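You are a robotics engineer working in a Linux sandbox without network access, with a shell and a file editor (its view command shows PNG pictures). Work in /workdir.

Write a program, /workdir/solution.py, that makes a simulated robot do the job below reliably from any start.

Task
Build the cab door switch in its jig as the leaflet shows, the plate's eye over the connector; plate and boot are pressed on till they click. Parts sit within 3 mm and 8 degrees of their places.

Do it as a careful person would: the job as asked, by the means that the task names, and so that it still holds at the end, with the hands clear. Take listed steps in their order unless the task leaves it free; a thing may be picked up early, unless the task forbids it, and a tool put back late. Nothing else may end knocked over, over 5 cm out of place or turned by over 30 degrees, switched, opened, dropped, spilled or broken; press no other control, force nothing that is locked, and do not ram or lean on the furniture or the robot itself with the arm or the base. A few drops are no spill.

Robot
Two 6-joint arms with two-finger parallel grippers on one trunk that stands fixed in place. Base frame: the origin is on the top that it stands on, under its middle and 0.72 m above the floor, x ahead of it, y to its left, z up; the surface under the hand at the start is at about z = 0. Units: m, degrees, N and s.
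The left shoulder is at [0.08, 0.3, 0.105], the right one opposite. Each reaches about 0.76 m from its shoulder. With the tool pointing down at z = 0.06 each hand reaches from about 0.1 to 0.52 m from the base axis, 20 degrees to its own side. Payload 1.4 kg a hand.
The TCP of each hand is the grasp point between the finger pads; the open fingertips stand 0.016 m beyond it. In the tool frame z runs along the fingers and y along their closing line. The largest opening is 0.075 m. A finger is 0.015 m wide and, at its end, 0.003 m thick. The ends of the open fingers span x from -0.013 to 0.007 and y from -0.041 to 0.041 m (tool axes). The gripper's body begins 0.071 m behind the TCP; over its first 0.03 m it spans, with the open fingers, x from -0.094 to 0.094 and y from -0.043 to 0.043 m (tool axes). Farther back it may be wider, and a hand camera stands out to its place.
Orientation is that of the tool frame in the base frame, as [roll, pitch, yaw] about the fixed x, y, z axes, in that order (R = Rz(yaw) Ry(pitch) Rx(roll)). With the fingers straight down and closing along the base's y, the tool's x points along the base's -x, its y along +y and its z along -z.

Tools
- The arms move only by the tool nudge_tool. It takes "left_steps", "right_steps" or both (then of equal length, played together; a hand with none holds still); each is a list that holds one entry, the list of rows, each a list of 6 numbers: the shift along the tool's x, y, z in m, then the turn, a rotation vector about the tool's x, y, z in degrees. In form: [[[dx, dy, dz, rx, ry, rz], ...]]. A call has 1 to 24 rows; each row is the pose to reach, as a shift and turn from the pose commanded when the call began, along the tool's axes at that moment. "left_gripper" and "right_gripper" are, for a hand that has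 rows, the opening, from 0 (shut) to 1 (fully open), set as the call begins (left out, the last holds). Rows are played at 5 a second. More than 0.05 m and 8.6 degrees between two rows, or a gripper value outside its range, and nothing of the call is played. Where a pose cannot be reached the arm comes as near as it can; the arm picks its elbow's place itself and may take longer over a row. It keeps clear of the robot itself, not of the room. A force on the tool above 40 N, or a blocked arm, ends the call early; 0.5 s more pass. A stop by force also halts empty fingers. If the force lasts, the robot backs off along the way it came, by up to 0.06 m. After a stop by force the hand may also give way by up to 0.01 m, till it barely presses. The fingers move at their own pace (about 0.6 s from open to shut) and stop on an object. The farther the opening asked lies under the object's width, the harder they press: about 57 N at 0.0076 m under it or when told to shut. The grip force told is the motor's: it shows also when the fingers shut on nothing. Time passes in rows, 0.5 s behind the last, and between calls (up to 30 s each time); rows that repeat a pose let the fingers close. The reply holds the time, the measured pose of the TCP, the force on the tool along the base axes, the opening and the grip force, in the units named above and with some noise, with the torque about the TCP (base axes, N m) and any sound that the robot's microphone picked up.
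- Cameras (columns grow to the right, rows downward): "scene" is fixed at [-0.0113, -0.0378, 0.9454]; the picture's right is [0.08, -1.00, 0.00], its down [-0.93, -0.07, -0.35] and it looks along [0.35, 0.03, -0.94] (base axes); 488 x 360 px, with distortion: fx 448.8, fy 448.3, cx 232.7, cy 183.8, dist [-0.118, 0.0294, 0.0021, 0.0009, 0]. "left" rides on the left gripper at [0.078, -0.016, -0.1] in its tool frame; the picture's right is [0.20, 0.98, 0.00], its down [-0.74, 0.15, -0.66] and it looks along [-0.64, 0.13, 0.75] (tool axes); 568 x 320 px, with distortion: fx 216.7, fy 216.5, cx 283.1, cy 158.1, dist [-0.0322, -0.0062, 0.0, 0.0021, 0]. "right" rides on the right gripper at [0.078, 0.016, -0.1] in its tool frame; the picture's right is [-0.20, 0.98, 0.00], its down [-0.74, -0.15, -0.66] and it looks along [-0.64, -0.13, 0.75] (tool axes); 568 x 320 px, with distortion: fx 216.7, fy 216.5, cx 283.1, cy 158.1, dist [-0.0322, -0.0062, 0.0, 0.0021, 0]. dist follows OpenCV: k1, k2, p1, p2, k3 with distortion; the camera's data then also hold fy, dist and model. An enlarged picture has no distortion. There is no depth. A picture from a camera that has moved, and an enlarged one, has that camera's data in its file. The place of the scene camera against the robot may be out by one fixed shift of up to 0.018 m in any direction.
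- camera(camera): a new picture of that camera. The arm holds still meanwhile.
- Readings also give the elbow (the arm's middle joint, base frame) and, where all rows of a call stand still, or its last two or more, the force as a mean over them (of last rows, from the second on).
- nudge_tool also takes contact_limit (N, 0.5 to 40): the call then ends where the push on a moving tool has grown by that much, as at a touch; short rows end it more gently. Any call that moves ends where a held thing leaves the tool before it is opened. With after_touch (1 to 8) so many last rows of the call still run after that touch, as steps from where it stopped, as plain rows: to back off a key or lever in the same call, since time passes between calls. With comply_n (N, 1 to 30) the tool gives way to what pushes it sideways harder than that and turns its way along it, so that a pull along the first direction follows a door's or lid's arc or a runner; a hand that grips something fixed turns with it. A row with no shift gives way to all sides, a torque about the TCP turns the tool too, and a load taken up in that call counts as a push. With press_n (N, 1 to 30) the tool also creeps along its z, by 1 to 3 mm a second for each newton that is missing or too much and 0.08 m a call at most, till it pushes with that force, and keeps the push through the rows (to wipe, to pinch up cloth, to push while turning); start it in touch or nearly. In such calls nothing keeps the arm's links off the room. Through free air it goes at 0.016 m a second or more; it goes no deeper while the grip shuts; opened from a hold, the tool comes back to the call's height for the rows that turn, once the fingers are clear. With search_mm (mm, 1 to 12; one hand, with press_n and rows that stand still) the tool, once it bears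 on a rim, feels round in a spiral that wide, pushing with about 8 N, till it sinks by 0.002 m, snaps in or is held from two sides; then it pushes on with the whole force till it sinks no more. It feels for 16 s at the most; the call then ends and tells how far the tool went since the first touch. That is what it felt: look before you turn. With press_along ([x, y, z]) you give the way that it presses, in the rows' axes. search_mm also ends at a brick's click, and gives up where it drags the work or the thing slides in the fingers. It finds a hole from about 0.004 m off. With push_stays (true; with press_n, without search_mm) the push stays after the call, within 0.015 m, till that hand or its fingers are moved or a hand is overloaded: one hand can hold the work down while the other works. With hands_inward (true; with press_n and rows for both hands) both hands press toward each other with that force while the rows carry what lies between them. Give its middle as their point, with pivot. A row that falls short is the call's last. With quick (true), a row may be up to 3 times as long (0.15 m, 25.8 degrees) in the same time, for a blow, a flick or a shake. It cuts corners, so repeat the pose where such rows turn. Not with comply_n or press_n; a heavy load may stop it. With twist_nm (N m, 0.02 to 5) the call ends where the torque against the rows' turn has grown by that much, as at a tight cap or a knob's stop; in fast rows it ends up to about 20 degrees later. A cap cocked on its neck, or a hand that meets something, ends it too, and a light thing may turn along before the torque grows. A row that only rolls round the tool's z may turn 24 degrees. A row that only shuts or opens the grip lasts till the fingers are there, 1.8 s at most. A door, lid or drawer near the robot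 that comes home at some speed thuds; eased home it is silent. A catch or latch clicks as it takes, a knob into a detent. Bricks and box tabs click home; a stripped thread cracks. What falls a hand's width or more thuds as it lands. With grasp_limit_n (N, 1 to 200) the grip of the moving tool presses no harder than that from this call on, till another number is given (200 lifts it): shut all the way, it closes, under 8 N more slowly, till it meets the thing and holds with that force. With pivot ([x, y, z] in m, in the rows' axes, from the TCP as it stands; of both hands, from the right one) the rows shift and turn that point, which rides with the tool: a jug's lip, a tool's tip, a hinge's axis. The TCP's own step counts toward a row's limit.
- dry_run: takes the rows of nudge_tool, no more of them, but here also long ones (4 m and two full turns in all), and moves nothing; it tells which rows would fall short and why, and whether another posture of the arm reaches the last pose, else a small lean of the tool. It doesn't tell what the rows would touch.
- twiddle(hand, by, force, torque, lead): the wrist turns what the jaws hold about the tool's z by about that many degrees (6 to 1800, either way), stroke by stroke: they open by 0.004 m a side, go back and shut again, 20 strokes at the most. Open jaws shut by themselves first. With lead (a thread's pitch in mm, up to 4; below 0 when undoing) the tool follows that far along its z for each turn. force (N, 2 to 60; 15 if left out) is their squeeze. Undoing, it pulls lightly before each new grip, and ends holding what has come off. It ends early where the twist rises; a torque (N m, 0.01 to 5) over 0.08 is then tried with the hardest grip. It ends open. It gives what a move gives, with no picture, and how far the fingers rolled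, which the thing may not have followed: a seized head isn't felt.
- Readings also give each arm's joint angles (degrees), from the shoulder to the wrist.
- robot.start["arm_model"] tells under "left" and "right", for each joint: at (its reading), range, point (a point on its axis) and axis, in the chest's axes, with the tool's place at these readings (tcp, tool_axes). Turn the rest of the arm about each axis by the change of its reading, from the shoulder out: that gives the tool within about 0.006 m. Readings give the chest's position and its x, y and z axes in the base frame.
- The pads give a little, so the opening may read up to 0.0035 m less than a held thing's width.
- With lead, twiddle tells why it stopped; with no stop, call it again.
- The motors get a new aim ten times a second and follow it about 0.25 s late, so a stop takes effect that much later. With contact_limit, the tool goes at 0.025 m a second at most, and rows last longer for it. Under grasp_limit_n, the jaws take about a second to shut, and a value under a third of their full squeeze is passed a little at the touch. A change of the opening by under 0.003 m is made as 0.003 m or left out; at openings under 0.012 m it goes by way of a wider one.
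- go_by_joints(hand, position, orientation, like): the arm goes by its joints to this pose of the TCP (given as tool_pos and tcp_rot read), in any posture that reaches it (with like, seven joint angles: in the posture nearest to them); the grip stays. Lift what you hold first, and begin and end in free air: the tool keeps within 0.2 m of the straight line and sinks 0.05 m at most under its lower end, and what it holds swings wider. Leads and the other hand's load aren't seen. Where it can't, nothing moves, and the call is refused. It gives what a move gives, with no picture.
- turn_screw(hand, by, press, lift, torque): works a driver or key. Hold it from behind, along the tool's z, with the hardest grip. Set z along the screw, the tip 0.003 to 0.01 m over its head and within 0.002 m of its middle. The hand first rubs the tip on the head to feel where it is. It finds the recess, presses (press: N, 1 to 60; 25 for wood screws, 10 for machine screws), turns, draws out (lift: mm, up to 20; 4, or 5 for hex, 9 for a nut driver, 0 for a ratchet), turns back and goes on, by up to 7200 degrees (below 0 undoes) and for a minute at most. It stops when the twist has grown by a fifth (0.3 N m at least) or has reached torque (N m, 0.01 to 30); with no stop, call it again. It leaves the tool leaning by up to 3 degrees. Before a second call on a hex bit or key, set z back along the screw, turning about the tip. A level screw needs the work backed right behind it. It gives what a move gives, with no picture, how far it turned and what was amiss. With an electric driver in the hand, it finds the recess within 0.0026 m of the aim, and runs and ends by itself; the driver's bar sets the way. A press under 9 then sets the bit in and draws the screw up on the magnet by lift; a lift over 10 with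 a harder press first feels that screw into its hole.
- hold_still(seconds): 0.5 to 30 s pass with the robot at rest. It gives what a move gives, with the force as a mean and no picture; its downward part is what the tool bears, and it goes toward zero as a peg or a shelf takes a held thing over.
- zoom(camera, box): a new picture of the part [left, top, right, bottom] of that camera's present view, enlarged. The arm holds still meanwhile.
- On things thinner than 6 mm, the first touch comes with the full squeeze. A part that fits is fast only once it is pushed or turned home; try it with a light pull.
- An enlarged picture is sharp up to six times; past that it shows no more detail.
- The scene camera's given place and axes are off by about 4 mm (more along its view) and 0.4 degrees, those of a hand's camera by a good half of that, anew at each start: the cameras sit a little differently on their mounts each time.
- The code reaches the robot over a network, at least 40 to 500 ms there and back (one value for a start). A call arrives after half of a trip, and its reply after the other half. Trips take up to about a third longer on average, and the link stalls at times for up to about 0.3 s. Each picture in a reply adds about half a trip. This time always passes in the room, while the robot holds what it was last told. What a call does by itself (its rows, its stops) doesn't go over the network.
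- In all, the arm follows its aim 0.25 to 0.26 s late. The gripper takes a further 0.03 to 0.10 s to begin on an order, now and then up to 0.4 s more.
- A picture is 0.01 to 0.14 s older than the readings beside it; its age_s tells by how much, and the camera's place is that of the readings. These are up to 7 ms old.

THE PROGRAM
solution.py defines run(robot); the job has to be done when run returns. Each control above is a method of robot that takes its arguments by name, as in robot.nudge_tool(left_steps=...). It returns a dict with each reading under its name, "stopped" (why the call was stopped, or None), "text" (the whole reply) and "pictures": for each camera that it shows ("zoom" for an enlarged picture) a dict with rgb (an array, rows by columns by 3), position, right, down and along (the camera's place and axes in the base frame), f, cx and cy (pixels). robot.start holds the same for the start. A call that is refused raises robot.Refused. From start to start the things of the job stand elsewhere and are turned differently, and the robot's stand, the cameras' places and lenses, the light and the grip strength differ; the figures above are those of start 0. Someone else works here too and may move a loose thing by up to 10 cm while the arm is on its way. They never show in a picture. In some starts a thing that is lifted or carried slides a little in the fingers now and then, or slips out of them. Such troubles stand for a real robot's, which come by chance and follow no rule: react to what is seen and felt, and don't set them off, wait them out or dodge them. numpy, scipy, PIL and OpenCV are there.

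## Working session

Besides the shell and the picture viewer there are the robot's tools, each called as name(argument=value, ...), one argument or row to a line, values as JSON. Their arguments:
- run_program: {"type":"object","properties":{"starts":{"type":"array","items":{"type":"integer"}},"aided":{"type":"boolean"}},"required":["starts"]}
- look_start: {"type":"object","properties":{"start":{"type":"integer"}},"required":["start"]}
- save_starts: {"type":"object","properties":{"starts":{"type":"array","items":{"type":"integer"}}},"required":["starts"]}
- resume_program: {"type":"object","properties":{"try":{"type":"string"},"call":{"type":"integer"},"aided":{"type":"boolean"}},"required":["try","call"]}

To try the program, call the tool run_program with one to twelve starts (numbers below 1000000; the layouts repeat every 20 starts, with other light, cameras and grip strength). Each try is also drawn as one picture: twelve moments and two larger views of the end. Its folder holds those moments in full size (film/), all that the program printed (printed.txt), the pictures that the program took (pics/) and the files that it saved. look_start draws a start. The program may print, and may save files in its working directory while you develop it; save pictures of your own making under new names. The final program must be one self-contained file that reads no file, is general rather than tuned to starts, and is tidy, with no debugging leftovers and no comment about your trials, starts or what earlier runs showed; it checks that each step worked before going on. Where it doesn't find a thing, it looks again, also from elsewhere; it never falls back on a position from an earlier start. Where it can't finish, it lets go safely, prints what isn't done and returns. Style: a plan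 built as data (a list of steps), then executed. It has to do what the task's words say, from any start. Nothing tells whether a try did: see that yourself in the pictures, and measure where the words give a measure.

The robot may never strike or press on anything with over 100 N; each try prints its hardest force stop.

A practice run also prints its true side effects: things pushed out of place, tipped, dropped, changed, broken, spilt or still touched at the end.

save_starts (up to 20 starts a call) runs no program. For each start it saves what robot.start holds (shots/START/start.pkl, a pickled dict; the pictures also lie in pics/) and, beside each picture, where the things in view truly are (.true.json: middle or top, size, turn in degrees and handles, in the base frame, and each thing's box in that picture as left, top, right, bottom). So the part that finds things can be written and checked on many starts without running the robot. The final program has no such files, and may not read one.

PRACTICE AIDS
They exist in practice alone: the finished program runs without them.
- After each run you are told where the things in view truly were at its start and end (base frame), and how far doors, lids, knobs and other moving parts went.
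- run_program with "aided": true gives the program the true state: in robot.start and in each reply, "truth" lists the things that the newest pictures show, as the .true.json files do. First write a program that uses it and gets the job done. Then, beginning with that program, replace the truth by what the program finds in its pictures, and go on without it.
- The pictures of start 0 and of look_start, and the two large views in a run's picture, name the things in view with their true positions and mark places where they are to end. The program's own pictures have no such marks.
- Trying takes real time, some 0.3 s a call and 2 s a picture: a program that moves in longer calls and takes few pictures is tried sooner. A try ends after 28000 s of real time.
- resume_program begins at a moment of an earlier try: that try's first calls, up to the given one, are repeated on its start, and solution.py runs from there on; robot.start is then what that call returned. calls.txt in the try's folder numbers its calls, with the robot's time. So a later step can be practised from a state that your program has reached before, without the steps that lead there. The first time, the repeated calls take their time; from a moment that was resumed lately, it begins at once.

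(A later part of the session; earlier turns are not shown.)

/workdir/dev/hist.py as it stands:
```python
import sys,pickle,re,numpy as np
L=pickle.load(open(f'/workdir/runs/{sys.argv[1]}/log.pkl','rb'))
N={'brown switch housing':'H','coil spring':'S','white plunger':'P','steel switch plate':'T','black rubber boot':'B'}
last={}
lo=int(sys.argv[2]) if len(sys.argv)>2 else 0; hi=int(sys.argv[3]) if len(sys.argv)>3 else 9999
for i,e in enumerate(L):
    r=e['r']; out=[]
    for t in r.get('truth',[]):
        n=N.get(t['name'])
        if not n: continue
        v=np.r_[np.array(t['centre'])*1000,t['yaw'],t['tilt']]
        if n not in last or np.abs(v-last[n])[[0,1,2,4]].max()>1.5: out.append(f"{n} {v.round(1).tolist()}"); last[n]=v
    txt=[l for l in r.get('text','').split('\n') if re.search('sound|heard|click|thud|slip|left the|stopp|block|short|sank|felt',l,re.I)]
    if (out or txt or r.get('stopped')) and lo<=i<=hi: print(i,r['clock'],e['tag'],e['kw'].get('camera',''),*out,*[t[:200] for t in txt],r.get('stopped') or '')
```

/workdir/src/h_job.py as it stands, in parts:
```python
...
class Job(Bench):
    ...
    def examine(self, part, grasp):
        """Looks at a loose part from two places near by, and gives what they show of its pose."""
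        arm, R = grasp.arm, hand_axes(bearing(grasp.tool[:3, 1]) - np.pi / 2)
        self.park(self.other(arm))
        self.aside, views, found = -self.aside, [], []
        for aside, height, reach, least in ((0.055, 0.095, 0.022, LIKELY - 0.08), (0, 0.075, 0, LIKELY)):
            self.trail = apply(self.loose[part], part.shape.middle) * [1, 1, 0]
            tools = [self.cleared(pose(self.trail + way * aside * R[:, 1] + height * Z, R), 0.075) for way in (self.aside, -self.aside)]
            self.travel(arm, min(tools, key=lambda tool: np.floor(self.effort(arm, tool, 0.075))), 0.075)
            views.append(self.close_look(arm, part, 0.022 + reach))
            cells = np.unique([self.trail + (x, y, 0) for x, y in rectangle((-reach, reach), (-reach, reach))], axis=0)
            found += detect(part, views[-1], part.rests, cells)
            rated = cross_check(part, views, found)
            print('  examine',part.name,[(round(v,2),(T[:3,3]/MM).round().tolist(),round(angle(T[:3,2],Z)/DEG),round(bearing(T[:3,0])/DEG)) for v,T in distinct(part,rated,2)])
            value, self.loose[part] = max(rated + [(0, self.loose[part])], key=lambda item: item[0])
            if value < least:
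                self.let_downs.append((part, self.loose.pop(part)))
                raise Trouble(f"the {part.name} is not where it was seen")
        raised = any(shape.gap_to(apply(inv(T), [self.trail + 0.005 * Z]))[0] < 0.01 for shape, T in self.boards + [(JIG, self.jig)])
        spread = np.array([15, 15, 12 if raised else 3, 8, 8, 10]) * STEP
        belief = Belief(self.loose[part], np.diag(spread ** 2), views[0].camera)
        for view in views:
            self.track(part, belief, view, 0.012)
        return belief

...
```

run_program(
  starts=[102,104,110,116],
  aided=true,
)

```text
start 102: the program ran to its end; ended at 385 s after 218 calls; force stops 0; side effects: none; picture: runs/016_start102/film.png
truly, at the start (base frame, m): brown switch housing middle [0.19, 0.21, 0.018], turned -129.0 degrees; coil spring middle [0.292, -0.096, 0.013], turned 55.0 degrees; white plunger middle [0.242, -0.111, 0.015], turned 25.0 degrees; steel switch plate middle [0.338, 0.216, 0.006], turned -37.0 degrees; black rubber boot middle [0.178, -0.207, 0.011], turned 109.0 degrees; boot tip middle [0.377, 0.268, 0.018], slid to 0.0 (shut 0.0, open 0.004); grey switch cover middle [0.39, 0.266, 0.008], turned -7.0 degrees; boot tip middle [0.328, 0.33, 0.018], slid to 0.0 (shut 0.0, open 0.004); grey switch cover middle [0.342, 0.331, 0.008], turned 6.0 degrees; grey switch cover middle [0.282, 0.251, 0.008], turned 20.0 degrees; red thumb screw middle [0.368, 0.44, 0.024], turned -90.0 degrees; grey switch cover middle [0.232, 0.323, 0.008], turned -10.0 degrees; red thumb screw middle [0.368, 0.48, 0.024], turned -90.0 degrees; small kit board middle [0.288, 0.145, 0.011], turned -90.0 degrees; screw holder middle [0.368, 0.5, 0.008], turned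 -90.0 degrees; red thumb screw middle [0.368, 0.52, 0.024], turned -90.0 degrees
truly, at the end (base frame, m): brown switch housing middle [0.268, 0.012, 0.03], turned -90.0 degrees; steel switch plate middle [0.268, 0.002, 0.047], turned -91.0 degrees; black rubber boot middle [0.268, 0.02, 0.061], turned 166.0 degrees; grey switch cover middle [0.232, 0.323, 0.008], turned -10.0 degrees; boot tip middle [0.328, 0.33, 0.018], slid to 0.0 (shut 0.0, open 0.004); grey switch cover middle [0.282, 0.251, 0.008], turned 20.0 degrees; grey switch cover middle [0.342, 0.331, 0.008], turned 6.0 degrees; boot tip middle [0.377, 0.268, 0.018], slid to 0.0 (shut 0.0, open 0.004); red thumb screw middle [0.368, 0.44, 0.024], turned -90.0 degrees; grey switch cover middle [0.39, 0.266, 0.008], turned -7.0 degrees; red thumb screw middle [0.368, 0.48, 0.024], turned -90.0 degrees; small kit board middle [0.288, 0.145, 0.011], turned -90.0 degrees; screw holder middle [0.368, 0.5, 0.008], turned -90.0 degrees; red thumb screw middle [0.368, 0.52, 0.024], turned -90.0 degrees; leaflet middle [0.537, 0.5, 0.133], turned -90.0 degrees; leaflet middle [0.498, -0.072, 0.133], turned -96.0 degrees
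truly, parts that move: boot tip slides from 0 (shut) to 4 (open) mm: 0 at the start, 0 to 0 on the way, 0 at the end
icks 278.6 304.4
put the boot on 278.6 304.4
  examine boot [(np.float64(0.75), [175.0, -205.0, -1.0], 2, 0), (np.float64(0.4), [180.0, -212.0, 10.0], 105, -55)]
  examine boot [(np.float64(0.81), [176.0, -204.0, -0.0], 2, 0), (np.float64(0.45), [174.0, -213.0, 10.0], 105, -103)]
    track 0.86 [-1.3 -0.8 -0.4  0.6  1.6  0.1]
    track 0.88 [ 1.1  0.5  0.9 -0.4 -1.   0.1]
grasp boot right 0.16 [ 176. -204.   20.] tilt 0 head 0
    track 0.89 [-0.1 -2.2 -0.7 -0.7 -1.   0.6]
  at grasp [ -1.4   1.9 -30.5   0.   -0.1   0.1] [ 0.3 -0.5 -0.3]
    track 0.91 [ 0.3 -0.3 -0.  -0.  -0.  -0. ]
  at grasp [  1.    0.5 -23.8   0.1   0.2   0.2] [ 0.2 -0.3  0.7]
    track 0.94 [ 0.1 -0.  -0.1  0.  -0.   0. ]
  at grasp [  0.5   0.3 -14.7  -0.1  -0.1  -0.3] [-0.9 -0.7  0.4]
    track 0.92 [ 0.1  0.2 -0.1 -0.  -0.   0. ]
  at grasp [0.5 0.3 0.5 0.2 0.1 0.1] [-0.6 -0.8  0. ]
  opening 19.8 16.6
  watch 0.79 [163. 228. 173.] 1.09
    jig right 0.76 337 [ 0.2  0.4  0.4  0.1  0.1 -0. ]
    jig left 0.59 339 [-3.1 -2.3 -4.5 -0.1  0.9  0.4]
  fit boot 0.49 142 [0.49, 0.17] [-1.2  0.   1.3 -1.6  1.5 -0. ]
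  miss [ 2.1  1.3 -0.   3.8 -2.5  0. ] gap 16.9 True
  miss [ 0.   0.  -0.   0.  -0.1  0. ] gap 8.6 False
    jig right 0.79 362 [-0.6  0.6 -0.4  0.1  0.1  0.1]
    jig left 0.58 354 [ 0.5 -0.6 -0.3 -0.   0.1 -0. ]
  fit boot 0.46 148 [0.46, 0.0] [-0.6  0.2  0.4  0.5  0.2  0. ]
  miss [ 0.2  0.4 -0.  -0.3 -0.2  0. ] gap 9.4 True
  dipped [-0.7 -1.2 -6.  -0.5  0.6 -0. ] [-1.  -1.8 -1.2]
  lowered [-0.8  0.6  2.8  0.3 -0.  -0. ] [0.6 0.8 0.6]
  lowered [ 0.8 -0.4  0.2  0.2  0.1 -0.1] [-0.1 -0.3  2.1]
    jig right 0.7 357 [ 1.  -1.4  0.1  0.   0.1 -0.1]
    jig left 0.58 352 [ 0.8 -0.5  0.2 -0.1 -0.2 -0. ]
  fit boot 0.64 310 [0.57, 0.54] [ 0.5 -0.1  2.2 -0.9  0.6 -0. ]
sits boot [ 0.5 -0.1  2.2 -0.9  0.6 -0. ] False
press the boot till it clicks 361.1 350.0
    jig right 0.77 371 [-0.2  0.5  0.4  0.1  0.2 -0. ]
  touch [-0.1  0.6  4.6  0.3 -0.2 -0.2] [0.7 0.7 4.9]
    press 4.0 [-0.2 -0.2  6.4] [-0.3 -0.3 -0.7] False
    press 8.0 [ 0.4 -0.2  9.4] [-0.3 -0.3 -1.2] False
    press 12.0 [ 1.1 -0.6 14.5] [-0.1 -0.4 -1.7] False
    press 16.0 [ 0.9  0.6 16.2] [-0.2  0.2 -3.2] True
    jig right 0.76 381 [ 0.8 -0.7 -0.3  0.   0.2 -0.1]
    jig left 0.57 355 [ 0.6 -0.3  0.5 -0.1 -0.1  0. ]
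  fit boot 0.62 310 [0.54, 0.49] [ 0.3  0.2  1.  -0.2 -0.2 -0. ]
pressed boot [ 0.3  0.2  1.  -0.2 -0.2 -0. ] True
take the hands away 374.6 350.0
The switch is built.
calls 219 pics 92 cpu 51 True

start 104: the program ran to its end; ended at 964 s after 393 calls; force stops 0; side effects: none; picture: runs/016_start104/film.png
truly, at the start (base frame, m): brown switch housing middle [0.113, -0.131, 0.018], turned 14.0 degrees; coil spring middle [0.304, -0.171, 0.013], turned 99.0 degrees; white plunger middle [0.366, -0.25, 0.015], turned 76.0 degrees; steel switch plate middle [0.191, -0.08, 0.006], turned 119.0 degrees; black rubber boot middle [0.265, -0.116, 0.011], turned -80.0 degrees; boot tip middle [0.378, 0.28, 0.018], slid to 0.0 (shut 0.0, open 0.004); grey switch cover middle [0.392, 0.281, 0.008], turned 6.0 degrees; red thumb screw middle [0.418, 0.39, 0.024], turned -90.0 degrees; boot tip middle [0.388, 0.21, 0.018], slid to 0.0 (shut 0.0, open 0.004); grey switch cover middle [0.401, 0.206, 0.008], turned -16.0 degrees; red thumb screw middle [0.418, 0.43, 0.024], turned -90.0 degrees; grey switch cover middle [0.282, 0.273, 0.008], turned -10.0 degrees; grey switch cover middle [0.291, 0.208, 0.008], turned 11.0 degrees; screw holder middle [0.418, 0.45, 0.008], turned -90.0 degrees; red thumb screw middle [0.418, 0.47, 0.024], turned -90.0 degrees; small kit board middle [0.338, 0.095, 0.011], turned -90.0 degrees
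truly, at the end (base frame, m): brown switch housing middle [0.318, -0.038, 0.03], turned -90.0 degrees; white plunger middle [0.317, -0.03, 0.052], turned 97.0 degrees; steel switch plate middle [0.209, 0.001, 0.007], turned -60.0 degrees; black rubber boot middle [0.204, -0.155, 0.011], turned -72.0 degrees; grey switch cover middle [0.282, 0.273, 0.008], turned -10.0 degrees; grey switch cover middle [0.291, 0.208, 0.008], turned 11.0 degrees; boot tip middle [0.378, 0.28, 0.018], slid to 0.0 (shut 0.0, open 0.004); grey switch cover middle [0.392, 0.281, 0.008], turned 6.0 degrees; red thumb screw middle [0.418, 0.39, 0.024], turned -90.0 degrees; boot tip middle [0.388, 0.21, 0.018], slid to 0.0 (shut 0.0, open 0.004); red thumb screw middle [0.418, 0.43, 0.024], turned -90.0 degrees; grey switch cover middle [0.401, 0.206, 0.008], turned -16.0 degrees; red thumb screw middle [0.418, 0.47, 0.024], turned -90.0 degrees; screw holder middle [0.418, 0.45, 0.008], turned -90.0 degrees; small kit board middle [0.338, 0.095, 0.011], turned -90.0 degrees; blue door switch middle [0.321, 0.641, 0.018], turned -90.0 degrees
truly, parts that move: boot tip slides from 0 (shut) to 4 (open) mm: 0 at the start, 0 to 0 on the way, 0 at the end
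 -0.2] [-0.3  0.4 -0.2]
    track 0.92 [-0.2 -0.3  0.1 -0.   0.  -0. ]
  at grasp [-0.1  1.   0.7 -0.3  0.2  0.3] [ 0.  -0.6  0.6]
  opening 33.6 43.6
   !! left None row 8 (row 8: joint 5 at its end (1 is at the shoulder); short by 0.003 m and 1.0 degrees)
right_tool_pos: [0.2157, -0.3
  the left hand was held up on its way
set down plate 3.09 [206.  16.   9.] -60 172
  examine plate [(np.float64(0.7), [205.0, 18.0, 6.0], 173, -59), (np.float64(0.52), [203.0, 22.0, 9.0], 16, -59)]
  examine plate [(np.float64(0.75), [206.0, 17.0, 9.0], 174, -60), (np.float64(0.55), [205.0, 19.0, 10.0], 9, -61)]
    track 0.8 [-0.4  1.8 -0.3  0.5  0.5 -0. ]
    track 0.82 [ 0.5 -1.5  0.5 -1.2  1.4  0.1]
grasp plate left 3.09 [206.  17.  22.] tilt 2 head -60
    track 0.93 [-0.9 -0.6  0.1  0.3 -0.7 -0. ]
  at grasp [  0.6  -0.5 -23.9   0.2  -0.2   0. ] [-0.3 -0.4  0. ]
    track 0.88 [-0.3 -0.2 -0.   0.1 -0.3  0. ]
  at grasp [  0.9   0.4 -17.7  -0.    0.4   0. ] [0.1 0.2 0.8]
    track 0.88 [ 0.  -0.2  0.2 -0.   0.  -0. ]
  at grasp [ -0.7  -0.8 -14.2  -0.   -0.2  -0.3] [0.4 0.4 0.4]
    track 0.91 [ 0.1 -0.   0.2  0.1 -0.1  0. ]
  at grasp [ 0.7  0.3  0.8  0.  -0.3 -0. ] [-0.5  0.4  0.1]
  opening 33.6 42.1
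set down plate 3.09 [206.  16.   9.] -60 172
  examine plate [(np.float64(0.76), [207.0, 15.0, 10.0], 173, -60), (np.float64(0.52), [207.0, 16.0, 9.0], 6, -61)]
  examine plate [(np.float64(0.77), [207.0, 15.0, 10.0], 173, -60), (np.float64(0.53), [206.0, 18.0, 13.0], 11, -63)]
    track 0.87 [-0.1  0.   0.1  0.1  0.1  0. ]
    track 0.79 [-1.2  0.8 -0.7 -1.1  1.5  0.1]
grasp plate left 3.09 [206.  15.  22.] tilt 1 head -60
    track 0.88 [-0.6 -0.6  0.3  0.4  0.   0.1]
  at grasp [  1.    0.8 -26.7   0.1  -0.1   0. ] [0.9 0.4 0.3]
    track 0.93 [-0.1 -0.3  0.1  0.1  0.   0. ]
  at grasp [ -0.2  -1.  -18.2   0.1  -0.1   0. ] [-0.2 -0.3  0.7]
    track 0.93 [0.7 0.6 0.1 0.1 0.  0.1]
  at grasp [  0.2  -0.8 -12.5   0.1  -0.1  -0.2] [-0.2  0.3  0.2]
    track 0.88 [0.2 0.  0.1 0.  0.  0.1]
  at grasp [ 0.3 -0.3  1.4 -0.2  0.3  0.1] [-0.7  0.7  0.6]
  opening 33.6 43.1
   !! left None row 8 (row 8: joint 5 at its end (1 is at the shoulder); short by 0.004 m and 1.0 degrees)
right_tool_pos: [0.2158, -0.3
  the left hand was held up on its way
set down plate 3.09 [206.  16.   9.] -60 172
Not done: put the plate on, its eye over the connector; press the plate till it clicks; put the boot on; press the boot till it clicks; take the hands away.
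calls 394 pics 142 cpu 301 True

start 110: the program ran to its end; ended at 532 s after 258 calls; force stops 0; side effects: none; picture: runs/016_start110/film.png
truly, at the start (base frame, m): brown switch housing middle [0.167, -0.043, 0.018], turned -173.0 degrees; coil spring middle [0.427, 0.238, 0.013], turned -102.0 degrees; white plunger middle [0.406, 0.0, 0.015], turned -20.0 degrees; steel switch plate middle [0.337, -0.063, 0.006], turned -79.0 degrees; black rubber boot middle [0.398, -0.048, 0.011], turned -64.0 degrees; boot tip middle [0.388, 0.31, 0.018], slid to 0.0 (shut 0.0, open 0.004); grey switch cover middle [0.401, 0.306, 0.008], turned -16.0 degrees; boot tip middle [0.378, 0.38, 0.018], slid to 0.0 (shut 0.0, open 0.004); grey switch cover middle [0.392, 0.381, 0.008], turned 6.0 degrees; grey switch cover middle [0.291, 0.308, 0.008], turned 11.0 degrees; small kit board middle [0.338, 0.195, 0.011], turned -90.0 degrees; grey switch cover middle [0.282, 0.373, 0.008], turned -10.0 degrees; red thumb screw middle [0.418, 0.49, 0.024], turned -90.0 degrees; red thumb screw middle [0.418, 0.53, 0.024], turned -90.0 degrees; screw holder middle [0.418, 0.55, 0.008], turned -90.0 degrees; red thumb screw middle [0.418, 0.57, 0.024], turned -90.0 degrees
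truly, at the end (base frame, m): brown switch housing middle [0.318, 0.062, 0.03], turned -90.0 degrees; coil spring middle [0.318, 0.07, 0.031], turned -130.0 degrees; white plunger middle [0.318, 0.071, 0.052], turned -65.0 degrees; steel switch plate middle [0.318, 0.052, 0.047], turned -90.0 degrees; black rubber boot middle [0.318, 0.07, 0.061], turned -49.0 degrees; grey switch cover middle [0.282, 0.373, 0.008], turned -10.0 degrees; grey switch cover middle [0.291, 0.308, 0.008], turned 11.0 degrees; boot tip middle [0.378, 0.38, 0.018], slid to 0.0 (shut 0.0, open 0.004); boot tip middle [0.388, 0.31, 0.018], slid to 0.0 (shut 0.0, open 0.004); grey switch cover middle [0.392, 0.381, 0.008], turned 6.0 degrees; grey switch cover middle [0.401, 0.306, 0.008], turned -16.0 degrees; small kit board middle [0.338, 0.195, 0.011], turned -90.0 degrees; red thumb screw middle [0.418, 0.49, 0.024], turned -90.0 degrees; red thumb screw middle [0.418, 0.53, 0.024], turned -90.0 degrees; screw holder middle [0.418, 0.55, 0.008], turned -90.0 degrees; red thumb screw middle [0.418, 0.57, 0.024], turned -90.0 degrees
truly, parts that move: boot tip slides from 0 (shut) to 4 (open) mm: 0 at the start, 0 to 0 on the way, 0 at the end

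  examine boot [(np.float64(0.69), [396.0, -50.0, -1.0], 2, 0), (np.float64(0.38), [386.0, -49.0, 10.0], 105, 175)]
  examine boot [(np.float64(0.76), [394.0, -49.0, -2.0], 2, 0), (np.float64(0.42), [388.0, -55.0, 9.0], 106, -137)]
    track 0.78 [ 1.5 -0.9  0.3 -0.9 -0.8 -0.1]
    track 0.84 [-1.6  0.6  0.4  0.5  0.2 -0.3]
grasp boot right 0.59 [393. -51.  18.] tilt 12 head 45
    track 0.89 [-0.6  0.8 -0.3 -0.1 -0.1  0.7]
  at grasp [ -0.   -0.8 -32.3   0.1  -0.2  -0.1] [-0.2  0.2  0.7]
    track 0.85 [-0.2  0.4  0.   0.  -0.  -0.1]
  at grasp [ -0.2  -0.4 -25.4  -0.    0.1   0.2] [-0.2 -0.2  0.6]
    track 0.86 [-0.   0.2  0.2 -0.  -0.2 -0.1]
  at grasp [ -0.1  -0.9 -15.1  -0.    0.1  -0. ] [0.3 0.5 0.3]
    track 0.91 [-0.2  0.2 -0.2  0.1 -0.2 -0.3]
  at grasp [ 0.8 -1.1  0.5 -0.   0.1  0. ] [-0.4  0.5  0.4]
  opening 20.5 6.3
  watch 0.82 [201. 224. 158.] 0.97
    jig right 0.75 306 [ 0.7  1.   0.9 -0.1  0.2 -0.3]
    jig left 0.61 339 [ 0.7  0.2 -3.5  0.6  0.6  0.5]
  fit boot 0.5 145 [0.5, 0.21] [ 0.7 -0.9  0.2 -0.8  2.1  0. ]
  miss [ 0.7  3.6 -0.   2.1 -3.2  0. ] gap 15.8 True
  miss [-0.7 -0.4 -0.   0.2  0.1  0. ] gap 9.0 False
    jig right 0.71 313 [-0.1  0.2 -0.3 -0.  -0.1 -0.1]
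    jig left 0.59 353 [-0.4  0.8  0.5 -0.6 -0.  -0.1]
  fit boot 0.48 142 [0.48, 0.18] [-0.3 -0.8  0.4 -1.1  0.4 -0. ]
  miss [-0.5  0.6 -0.   1.4 -0.4  0. ] gap 9.7 True
  dipped [-0.4 -2.  -7.7 -2.2  1.2 -0. ] [-1.1 -1.1  0.5]
  lowered [-0.5  0.3  0.8 -0.2  0.   0. ] [0.6 1.6 2. ]
    jig right 0.75 301 [ 0.8 -0.4  0.5  0.1 -0.  -0. ]
    jig left 0.61 355 [ 0.2 -0.4  0.6  0.8  0.   0.4]
  fit boot 0.61 300 [0.47, 0.5] [-0.3  1.2  1.5 -0.5  0.8  0. ]
sits boot [-0.3  1.2  1.5 -0.5  0.8  0. ] False
press the boot till it clicks 496.2 483.0
    jig right 0.78 394 [-0.6 -1.2 -0.9 -0.1  0.5 -0. ]
    jig right 0.77 399 [-0.4 -0.   0.5  0.   0.1  0. ]
  touch [ 1.2  0.2  4.1  0.3 -0.4 -0.3] [0.9 1.4 0.3]
    press 4.0 [1.5 0.1 4.6] [ 0.3 -0.7 -0.9] False
    press 8.0 [-0.3 -0.5  6.2] [-0.4 -0.7 -1.8] False
    press 12.0 [ 0.5  0.  11.3] [ 0.1 -1.4 -2.6] False
    press 16.0 [ 0.5  1.2 13.2] [ 0.1 -1.5 -3.3] False
    press 20.0 [ 0.7  0.6 17.5] [ 0.2 -1.8 -5. ] True
    jig right 0.78 378 [ 2.5 -1.3 -0.   0.   0.1 -0.4]
    jig left 0.6 359 [ 0.1  0.4  1.1  0.  -0.1  0.1]
  fit boot 0.51 215 [0.28, 0.23] [ 1.4 -1.1 -4.6 -0.6  1.1  0. ]
pressed boot [ 1.4 -1.1 -4.6 -0.6  1.1  0. ] True
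take the hands away 519.9 483.0
The switch is built.
calls 259 pics 111 cpu 57 True

start 116: the program ran to its end; ended at 394 s after 215 calls; force stops 0; side effects: none; picture: runs/016_start116/film.png
truly, at the start (base frame, m): brown switch housing middle [0.187, -0.143, 0.018], turned -101.0 degrees; coil spring middle [0.245, -0.128, 0.013], turned -120.0 degrees; white plunger middle [0.226, 0.004, 0.015], turned -22.0 degrees; steel switch plate middle [0.368, 0.181, 0.006], turned -131.0 degrees; black rubber boot middle [0.384, -0.01, 0.011], turned -52.0 degrees; boot tip middle [0.378, 0.28, 0.018], slid to 0.0 (shut 0.0, open 0.004); grey switch cover middle [0.392, 0.281, 0.008], turned 6.0 degrees; boot tip middle [0.403, 0.231, 0.018], slid to 0.0 (shut 0.0, open 0.004); red thumb screw middle [0.418, 0.39, 0.024], turned -90.0 degrees; grey switch cover middle [0.416, 0.226, 0.008], turned -22.0 degrees; red thumb screw middle [0.418, 0.43, 0.024], turned -90.0 degrees; grey switch cover middle [0.282, 0.273, 0.008], turned -10.0 degrees; grey switch cover middle [0.291, 0.208, 0.008], turned 11.0 degrees; screw holder middle [0.418, 0.45, 0.008], turned -90.0 degrees; red thumb screw middle [0.418, 0.47, 0.024], turned -90.0 degrees; small kit board middle [0.342, 0.122, 0.011], turned -96.0 degrees
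truly, at the end (base frame, m): brown switch housing middle [0.318, -0.038, 0.03], turned -90.0 degrees; steel switch plate middle [0.318, -0.048, 0.047], turned -90.0 degrees; black rubber boot middle [0.318, -0.03, 0.061], turned -69.0 degrees; grey switch cover middle [0.282, 0.273, 0.008], turned -10.0 degrees; grey switch cover middle [0.291, 0.208, 0.008], turned 11.0 degrees; boot tip middle [0.378, 0.28, 0.018], slid to 0.0 (shut 0.0, open 0.004); grey switch cover middle [0.392, 0.281, 0.008], turned 6.0 degrees; red thumb screw middle [0.418, 0.39, 0.024], turned -90.0 degrees; boot tip middle [0.403, 0.231, 0.018], slid to 0.0 (shut 0.0, open 0.004); red thumb screw middle [0.418, 0.43, 0.024], turned -90.0 degrees; grey switch cover middle [0.416, 0.226, 0.008], turned -22.0 degrees; red thumb screw middle [0.418, 0.47, 0.024], turned -90.0 degrees; screw holder middle [0.418, 0.45, 0.008], turned -90.0 degrees; small kit board middle [0.342, 0.122, 0.011], turned -96.0 degrees; blue door switch middle [0.277, 0.641, 0.018], turned -90.0 degrees; switch plunger middle [0.321, 0.655, 0.038], slid to 0.0 (shut 0.0, open 0.008)
truly, parts that move: boot tip slides from 0 (shut) to 4 (open) mm: 0 at the start, 0 to 0 on the way, 0 at the end; switch plunger slides from 0 (shut) to 8 (open) mm: 0 at the start, 0 to 0 on the way, 0 at the end
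float64(0.77), [386.0, -6.0, -1.0], 2, 0), (np.float64(0.42), [378.0, -10.0, 9.0], 104, -156)]
    track 0.81 [ 0.5 -0.7 -1.1  0.4  0.2  0. ]
    track 0.82 [-0.3  0.8  0.4  0.1  0.3  0.1]
grasp boot right 0.49 [386.  -6.  18.] tilt 0 head 45
    track 0.9 [-0.9  0.4  0.3  0.4 -0.7  1.9]
  at grasp [ -1.   -1.2 -32.2  -0.2  -0.5  -0.2] [ 0.6 -1.1 -0.2]
    track 0.9 [ 0.   0.4  0.4  0.1 -0.1  0.2]
  at grasp [ -0.1  -0.5 -24.9   0.3  -0.2   0.2] [ 0.8  0.  -0.1]
    track 0.84 [-0.1  0.1  0.   0.1 -0.  -0. ]
  at grasp [ -0.5   0.2 -15.   -0.1  -0.2  -0. ] [0.8 0.  1. ]
    track 0.86 [ 0.3 -0.1  0.3  0.   0.  -0.2]
  at grasp [1.4 0.1 2.2 0.2 0.2 0.1] [0.3 0.2 0.7]
    track 0.88 [-0.  -0.4 -0.1  0.   0.1 -0.2]
  at grasp [ 1.7  0.5  1.5 -0.2  0.5 -0.1] [-0.5 -1.2 -0.6]
  opening 20.5 6.6
  watch 0.68 [238. 149. 157.] 1.0
    jig right 0.78 350 [-0.3 -0.4  0.4  0.   0.3  0.1]
    jig left 0.62 351 [ 1.1 -0.9 -1.6 -0.3  0.4  0.3]
  fit boot 0.47 156 [0.47, 0.19] [-1.3 -2.1  1.2  0.1  1.7 -0. ]
  miss [ 2.4  2.4 -0.   1.7 -3.1  0. ] gap 14.6 True
  miss [-0.6 -0.9 -0.  -0.   0.1  0. ] gap 9.5 False
  miss [ 0.1 -0.1 -0.   0.1  0.1 -0. ] gap 9.5 False
    jig right 0.79 327 [ 0.6  0.5 -0.4  0.1 -0.1 -0.1]
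    jig left 0.61 352 [ 0.4 -0.3  0.3 -0.  -0.  -0. ]
  fit boot 0.45 157 [0.45, 0.18] [ 0.2 -0.3  0.  -0.1 -0.5 -0. ]
  miss [ 0.5  0.7 -0.   0.3  0.5 -0. ] gap 10.0 True
  dipped [-1.7 -1.8 -6.7 -1.3  0.5 -0. ] [ 0.1 -1.2  0.2]
  lowered [ 0.5 -0.   2.5  0.1 -0.2 -0.1] [2.2 1.3 0.8]
  lowered [-0.7  0.  -0.6 -0.2 -0.3  0.1] [-0.2 -1.2  2.7]
    jig right 0.84 338 [-1.1 -0.5 -0.1 -0.1  0.3 -0. ]
    jig left 0.56 354 [ 0.6 -0.5  0.4 -0.1 -0.1  0. ]
  fit boot 0.65 303 [0.55, 0.54] [-0.4  0.1  1.9  0.4  1.2  0. ]
sits boot [-0.4  0.1  1.9  0.4  1.2  0. ] False
press the boot till it clicks 368.5 355.2
  watch 0.73 [238. 149. 157.] 0.97
    jig right 0.82 357 [-0.8 -0.  -0.3  0.2  0.4  0.1]
  touch [ 1.7  1.4  3.4  0.1 -0.4 -0.1] [ 0.6 -0.2  0.4]
    press 4.0 [1.  1.1 8.9] [-0.  -0.1 -1. ] False
    press 8.0 [-0.2  0.   9. ] [ 0.1 -0.1 -1.5] False
    press 12.0 [-1.  -0.6 13.5] [ 0.1 -0.3 -2.1] False
    press 16.0 [-0.7  0.  15.7] [ 0.4 -0.  -3.3] True
    jig right 0.83 361 [ 1.2 -0.6  0.1  0.2  0.1 -0.2]
    jig left 0.58 355 [ 0.5 -0.3  0.7 -0.  -0.  -0. ]
  fit boot 0.62 310 [0.49, 0.49] [-0.5  0.2  0.9 -0.2  0.3  0. ]
pressed boot [-0.5  0.2  0.9 -0.2  0.3  0. ] True
take the hands away 382.7 355.2
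The switch is built.
calls 216 pics 91 cpu 73 True
```

```bash
cd /workdir; sed -i 's/(round(v,2),/(round(float(v),2),/' src/*.py; awk '/^put the housing/{p=1} p' runs/016_start104/printed.txt | sed 's/np.float64//g' | cut -c1-170 | head -190 | grep -v '    track\|at grasp'; python3 dev/hist.py 016_start104 | cut -c1-200 | sed -n 1,60p
```

```text
put the housing into the pocket 60.2 75.2
  examine housing [((0.66), [112.0, -133.0, 0.0], 1, 13), ((0.48), [112.0, -133.0, 37.0], 180, 15)]
  examine housing [((0.74), [111.0, -132.0, 1.0], 0, 14), ((0.58), [111.0, -132.0, 37.0], 180, 14)]
grasp housing right 0.11 [ 111. -132.   40.] tilt 1 head -257
  opening 26.9 33.1
  watch 0.67 [272. 156. 157.] 1.09
    jig right 0.85 396 [-0.1  0.7  0.2  0.3  0.4 -0. ]
    jig left 0.79 390 [ 1.7  0.8 -5.7  1.   0.5  1. ]
  fit housing 0.74 361 [(0.74), (0.73)] [ 1.3 -0.3  0.6 -0.1  0.6 -0.5]
  miss [ 0.6  4.  -0.   1.7 -1.9  0.4] gap 15.1 True
  miss [-0.7  0.9 -0.  -0.1  0.2  0.6] gap 5.8 False
  miss [-0.3  2.  -0.   0.3 -0.  -0.1] gap 9.1 False
  miss [ 0.4  0.9 -0.   0.3  0.  -0. ] gap 9.5 False
    jig right 0.81 370 [-0.1  0.1 -0.4 -0.1  0.1 -0. ]
    jig left 0.67 375 [ 0.1  1.2  0.9 -0.2  0.3  0.1]
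  fit housing 0.69 350 [(0.69), (0.68)] [-0.2  0.   0.4 -0.1 -0.5 -0.1]
  miss [ 0.6  1.2 -0.   0.4  0.5  0.1] gap 10.2 True
  miss [-0.5 -1.7 -0.  -0.1  0.  -0. ] gap 9.7 False
  miss [ 0.6  0.2 -0.   0.1 -0.1  0.2] gap 8.4 False
    jig right 0.8 366 [-0.8 -0.1  0.2 -0.1  0.1  0. ]
    jig left 0.77 366 [ 0.7 -1.2 -0.2  0.3 -0.3 -0. ]
  fit housing 0.73 361 [(0.73), (0.73)] [-0.   0.1 -0.2  0.3  0.4 -0. ]
  miss [-0.2 -0.1 -0.  -0.3 -0.3  0.3] gap 8.0 True
  dipped [ 0.3 -1.4 -4.3 -0.1  0.8 -0.5] [-0.6  0.6  0.2]
  lowered [ 0.5 -0.4  2.2 -0.3 -0.   0.1] [0.8 0.3 0.6]
  lowered [ 0.3 -0.1  0.2 -0.  -0.1  0.1] [1.2 0.3 2. ]
    press 4.0 [1.8 0.6 5.1] [ 0.1 -0.1 -0.4] False
    jig right 0.85 365 [ 0.3 -1.1  0.4  0.1  0.1 -0.1]
    jig left 0.91 332 [-0.1 -1.1  1.7 -0.3 -0.3 -0.3]
  fit housing 0.75 399 [(0.75), (0.75)] [-0.2 -0.1  0.2  0.4 -0.2  0.8]
sits housing [-0.2 -0.1  0.2  0.4 -0.2  0.8] False
put the spring into the bore 169.0 147.0
  examine spring [((0.72), [314.0, -173.0, -5.0], 1, 0), ((0.37), [299.0, -172.0, 7.0], 91, 172)]
  examine spring [((0.72), [314.0, -173.0, -5.0], 1, 0), ((0.27), [299.0, -172.0, 7.0], 91, 172)]
grasp spring right 0.04 [ 313. -173.   28.] tilt 0 head 30
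  opening 12.9 11.6
  watch 0.77 [259. 193. 173.] 1.09
    jig right 0.76 412 [-0.4  0.3  0.2  0.1  0.4  0.1]
    jig left 0.68 330 [ 0.8  2.8 -8.2  0.6  0.5  0.9]
  fit spring 0.52 95 [0.52, 0.37] [-0.2 -0.8  2.7 -0.5  0.6 -0. ]
  miss [ 2.   3.1 -0.   3.  -2.  -0. ] gap 18.1 True
  miss [ 0.  -0.5 -0.   0.1  0.1 -0. ] gap 9.4 False
    jig right 0.75 393 [-0.   0.8  0.1  0.   0.1 -0.1]
    jig left 0.68 365 [ 0.2  0.1 -0.   0.1 -0.   0.1]
  fit spring 0.4 93 [0.4, 0.29] [-0.  -0.1  0.2  0.9 -0.3  0. ]
  miss [ 0.1  0.4 -0.  -0.7  0.4  0. ] gap 9.5 True
  dipped [-1.3 -1.8 -6.   0.1  0.4  0. ] [-2.  -0.8 -0.1]
  lowered [-0.5  0.6  1.   0.1  0.   0.1] [-0.3  0.1 -0.7]
    jig right 0.74 440 [-0.6 -1.1 -0.2 -0.2  0.   0.1]
    jig left 0.69 401 [ 0.4 -0.5  0.1 -0.1 -0.1 -0. ]
  fit spring 0.8 15 [0.0, 0.0] [-0.3 -0.   5.5  0.2 -0.4  0. ]
sits spring [-0.3 -0.   5.5  0.2 -0.4  0. ] False
put the plunger on the spring 212.0 202.4
  examine plunger [((0.74), [371.0, -253.0, -2.0], 1, 0), ((0.28), [360.0, -265.0, 11.0], 97, -133)]
  examine plunger [((0.83), [372.0, -253.0, 0.0], 1, 0), ((0.21), [357.0, -259.0, 11.0], 96, -164)]
grasp plunger right 0.02 [ 372. -253.   35.] tilt 0 head 15
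  opening 10.9 15.4
  watch 0.68 [240. 144. 157.] 1.01
    jig right 0.83 428 [-0.5 -0.1  0.   0.4  0.5  0.1]
    jig left 0.67 330 [ 3.7  0.3 -3.5  0.7  0.1  1. ]
  fit plunger 0.55 141 [(0.48), 0.44] [ 1.6  1.2  2.   0.7 -0.   0. ]
  miss [-0.2  0.9 -0.   1.8 -1.7 -0. ] gap 17.0 True
  miss [-0.7  0.7 -0.   0.  -0.1 -0. ] gap 9.3 False
  miss [-0.9 -0.7 -0.   0.   0.1  0. ] gap 10.0 False
  miss [-0.7 -1.2 -0.  -0.1  0.3  0. ] gap 9.0 False
  miss [ 0.2  0.4 -0.   0.  -0.1  0. ] gap 9.4 False
    jig right 0.83 418 [ 0.   0.5 -0.   0.1 -0.  -0. ]
    jig left 0.69 356 [ 0.7 -0.4  0.5 -0.   0.   0. ]
  fit plunger 0.61 140 [(0.49), 0.46] [ 0.  -0.3  0.  -0.4 -0.1 -0. ]
  miss [ 0.2  1.1 -0.   0.5 -0.   0. ] gap 9.4 True
  dipped [-2.1 -2.2 -6.3 -1.5  1.   0. ] [0.5 0.3 0. ]
  lowered [ 1.   0.1  0.1  0.2 -0.2 -0. ] [-0.1  0.7 -0.4]
    jig right 0.79 432 [ 0.3 -1.8  0.   0.1  0.1 -0.2]
    jig left 0.77 354 [ 0.6 -0.3  0.3 -0.1  0.1  0. ]
  fit plunger 0.83 114 [0.73, 0.73] [ 0.1  0.6  0.9 -0.6 -0.9 -0. ]
sits plunger [ 0.1  0.6  0.9 -0.6 -0.9 -0. ] False
put the plate on, its eye over the connector 262.3 246.4
  examine plate [((0.69), [205.0, -97.0, 9.0], 12, 119), ((0.61), [205.0, -94.0, 14.0], 167, 119)]
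  examine plate [((0.78), [206.0, -97.0, 10.0], 12, 119), ((0.72), [206.0, -96.0, 12.0], 169, 119)]
grasp plate right 3.1 [205. -95.  19.] tilt 12 head -61
  opening 33.3 43.7
   !! right stopped in row 15 (right hand): the held thing left the tool; the commanded pose is now the measured one 
  the right hand was held up on its way
  candidates plate [((0.83), [252.0, -59.0, 10.0], 163), ((0.39), [304.0, -84.0, 14.0], 5)]
  examine plate [((0.68), [255.0, -60.0, 15.0], 176, -176), ((0.68), [253.0, -59.0, 9.0], 12, -174)]
  examine plate [((0.67), [257.0, -56.0, 10.0], 167, -174), ((0.65), [259.0, -57.0, -1.0], 5, -177)]
grasp plate right 3.32 [255. -56.  21.] tilt 12 head 4
  opening 33.6 43.5
set down plate 3.1 [199.  16.   9.] -120 172
  examine plate [((0.77), [199.0, 15.0, 10.0], 172, -120), ((0.53), [199.0, 15.0, 7.0], 13, -118)]
  examine plate [((0.85), [198.0, 14.0, 10.0], 174, -120), ((0.57), [198.0, 15.0, 7.0], 8, -120)]
grasp plate right 3.09 [198.  14.  23.] tilt 0 head 60
  opening 33.6 43.4
  the right hand was held up on its way
set down plate 3.1 [240.  93.   9.] -90 172
  examine plate [((0.77), [244.0, 90.0, 9.0], 173, -90), ((0.36), [243.0, 61.0, 10.0], 172, 101)]
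  examine plate [((0.8), [244.0, 90.0, 9.0], 173, -90), ((0.5), [241.0, 94.0, 9.0], 5, -89)]
grasp plate left 3.08 [242.  91.  22.] tilt 1 head -90
  opening 33.6 43.3
set down plate 3.07 [231.  91.   9.] -60 172
  examine plate [((0.69), [229.0, 91.0, 8.0], 173, -56), ((0.57), [230.0, 93.0, 1.0], 7, -58)]
  examine plate [((0.77), [232.0, 91.0, 8.0], 172, -60), ((0.56), [230.0, 93.0, 1.0], 7, -58)]
grasp plate left 3.13 [232.  91.  21.] tilt 1 head -60
  opening 33.6 42.9
   !! left None row 8 (row 8: joint 5 at its end (1 is at the shoulder); short by 0.003 m and 1.0 degrees)
right_tool_pos: [0.2148, -0.3
  the left hand was held up on its way
set down plate 3.09 [181.  16.   9.] -60 172
0 0.0 start  H [113.0, -131.0, 18.0, 14.0, 0.0] S [304.0, -171.0, 13.0, 99.0, 0.0] P [366.0, -250.0, 15.0, 76.0, 0.0] T [191.0, -80.0, 6.0, 119.0, 12.0] B [265.0, -116.0, 11.0, -80.0, 0.0] 
55 134.3 nudge_tool  H [112.0, -130.0, 47.0, 14.0, 0.0] 
56 139.7 nudge_tool  H [320.0, -42.0, 66.0, -89.0, 1.0] 
57 141.5 nudge_tool  H [320.0, -39.0, 58.0, -90.0, 0.0] 
61 149.6 nudge_tool  H [320.0, -37.0, 49.0, -90.0, 2.0] 
62 151.6 nudge_tool  H [320.0, -38.0, 52.0, -90.0, 2.0] 
66 156.2 nudge_tool  H [320.0, -34.0, 52.0, -89.0, 2.0] 
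67 158.2 nudge_tool  H [319.0, -36.0, 51.0, -90.0, 1.0] 
70 160.7 nudge_tool  H [318.0, -38.0, 39.0, -90.0, 1.0] 
71 162.1 nudge_tool  H [318.0, -38.0, 32.0, -89.0, 0.0] 
72 162.9 nudge_tool  H [318.0, -38.0, 30.0, -89.0, 0.0] 
80 178.7 nudge_tool  B [204.0, -155.0, 11.0, -72.0, 0.0] 
93 193.5 nudge_tool  S [303.0, -172.0, 40.0, 99.0, 0.0] 
94 197.2 nudge_tool  S [318.0, -31.0, 78.0, 125.0, 0.0] 
98 205.0 nudge_tool  S [319.0, -29.0, 69.0, 125.0, 3.0] 
101 207.6 nudge_tool  S [317.0, -30.0, 54.0, 125.0, 1.0] 
102 208.8 nudge_tool  S [318.0, -29.0, 49.0, 125.0, 0.0] 
103 209.8 nudge_tool  S [318.0, -30.0, 31.0, 125.0, 0.0] 
121 236.7 nudge_tool  P [366.0, -249.0, 47.0, 76.0, 0.0] 
122 240.9 nudge_tool  P [320.0, -30.0, 80.0, 92.0, 1.0] 
126 249.1 nudge_tool  P [320.0, -31.0, 72.0, 92.0, 0.0] 
127 251.1 nudge_tool  P [320.0, -29.0, 73.0, 92.0, 0.0] 
132 257.8 nudge_tool  S [317.0, -30.0, 31.0, 125.0, 2.0] P [317.0, -31.0, 57.0, 92.0, 3.0] 
133 258.9 nudge_tool  S [318.0, -30.0, 31.0, 125.0, 0.0] P [318.0, -29.0, 53.0, 92.0, 1.0] 
151 289.1 nudge_tool  T [193.0, -77.0, 6.0, 120.0, 11.0] 
152 290.9 nudge_tool  T [191.0, -80.0, 34.0, 120.0, 12.0] 
153 295.0 nudge_tool  T [234.0, -57.0, 7.0, -176.0, 174.0] stopped in row 15 (right hand): the held thing left the tool; the commanded pose is now the measured one stopped in row 15 (right hand): the 
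175 333.9 nudge_tool  T [233.0, -59.0, 34.0, -175.0, 174.0] 
176 356.5 nudge_tool  T [182.0, -2.0, 24.0, -119.0, 174.0] 
177 358.7 nudge_tool  T [184.0, -2.0, 7.0, -120.0, 173.0] 
193 382.6 nudge_tool  T [183.0, -2.0, 34.0, -120.0, 174.0] 
194 388.4 nudge_tool  T [327.0, -37.0, 76.0, -102.0, 86.0] 
195 392.6 nudge_tool  H [319.0, -37.0, 31.0, -90.0, 5.0] S [319.0, -30.0, 32.0, 125.0, 5.0] P [321.0, -29.0, 53.0, 93.0, 5.0] T [334.0, -33.0, 66.0, -102.0, 85.0] 
196 394.7 nudge_tool  H [318.0, -38.0, 30.0, -90.0, 0.0] S [318.0, -30.0, 31.0, 125.0, 0.0] P [318.0, -30.0, 52.0, 93.0, 0.0] T [337.0, -26.0, 69.0, -102.0, 85.0] 
197 415.9 nudge_tool  T [252.0, 45.0, 44.0, -108.0, 154.0] 
198 419.7 nudge_tool  T [236.0, 71.0, 20.0, -90.0, 172.0] 
199 421.5 nudge_tool  T [236.0, 75.0, 8.0, -90.0, 171.0] 
200 422.7 nudge_tool  T [236.0, 75.0, 7.0, -90.0, 174.0] 
217 452.4 nudge_tool  T [235.0, 77.0, 34.0, -90.0, 173.0] 
218 474.1 nudge_tool  T [236.0, 77.0, 28.0, -60.0, 172.0] 
219 476.3 nudge_tool  T [235.0, 76.0, 7.0, -60.0, 173.0] 
235 499.4 nudge_tool  T [234.0, 77.0, 35.0, -60.0, 173.0] 
236 505.1 nudge_tool  T [304.0, -12.0, 121.0, -15.0, 111.0] 
237 507.3 nudge_tool  T [328.0, -41.0, 123.0, -34.0, 89.0] left hand out of reach, approached as far as the arm can: row 8 (row 8: joint 5 at its end (1 is at the shoulder); short by 0.003 m and 1.0 d
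238 528.2 nudge_tool  T [226.0, -29.0, 7.0, -36.0, 174.0] stopped in row 24 (left hand): the held thing left the tool; the commanded pose is now the measured one stopped in row 24 (left hand): the hel
260 573.3 nudge_tool  T [226.0, -30.0, 35.0, -36.0, 173.0] 
261 596.0 nudge_tool  T [185.0, -2.0, 26.0, -120.0, 172.0] 
262 598.2 nudge_tool  T [185.0, -1.0, 8.0, -120.0, 172.0] 
263 599.4 nudge_tool  T [185.0, -1.0, 7.0, -120.0, 174.0] 
278 621.1 nudge_tool  T [184.0, 0.0, 33.0, -119.0, 174.0] 
279 626.7 nudge_tool  T [330.0, -37.0, 76.0, -102.0, 87.0] 
280 630.9 nudge_tool  T [332.0, -40.0, 61.0, -103.0, 87.0] 
285 641.0 nudge_tool  T [336.0, -28.0, 68.0, -103.0, 86.0] 
288 667.1 nudge_tool  T [235.0, 71.0, 45.0, -36.0, 167.0] 
289 669.5 nudge_tool  T [229.0, 77.0, 25.0, -29.0, 171.0] 
290 671.3 nudge_tool  T [230.0, 80.0, 13.0, -29.0, 171.0] 
291 672.5 nudge_tool  T [232.0, 78.0, 7.0, -29.0, 174.0] 
308 707.3 nudge_tool  T [232.0, 78.0, 36.0, -29.0, 173.0] 
309 729.3 nudge_tool  T [236.0, 72.0, 7.0, -62.0, 173.0] stopped in row 10 (left hand): the held thing left the tool; the commanded pose is now the measured one stopped in row 10 (left hand): the held
328 763.2 nudge_tool  T [236.0, 73.0, 35.0, -63.0, 173.0] 
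```

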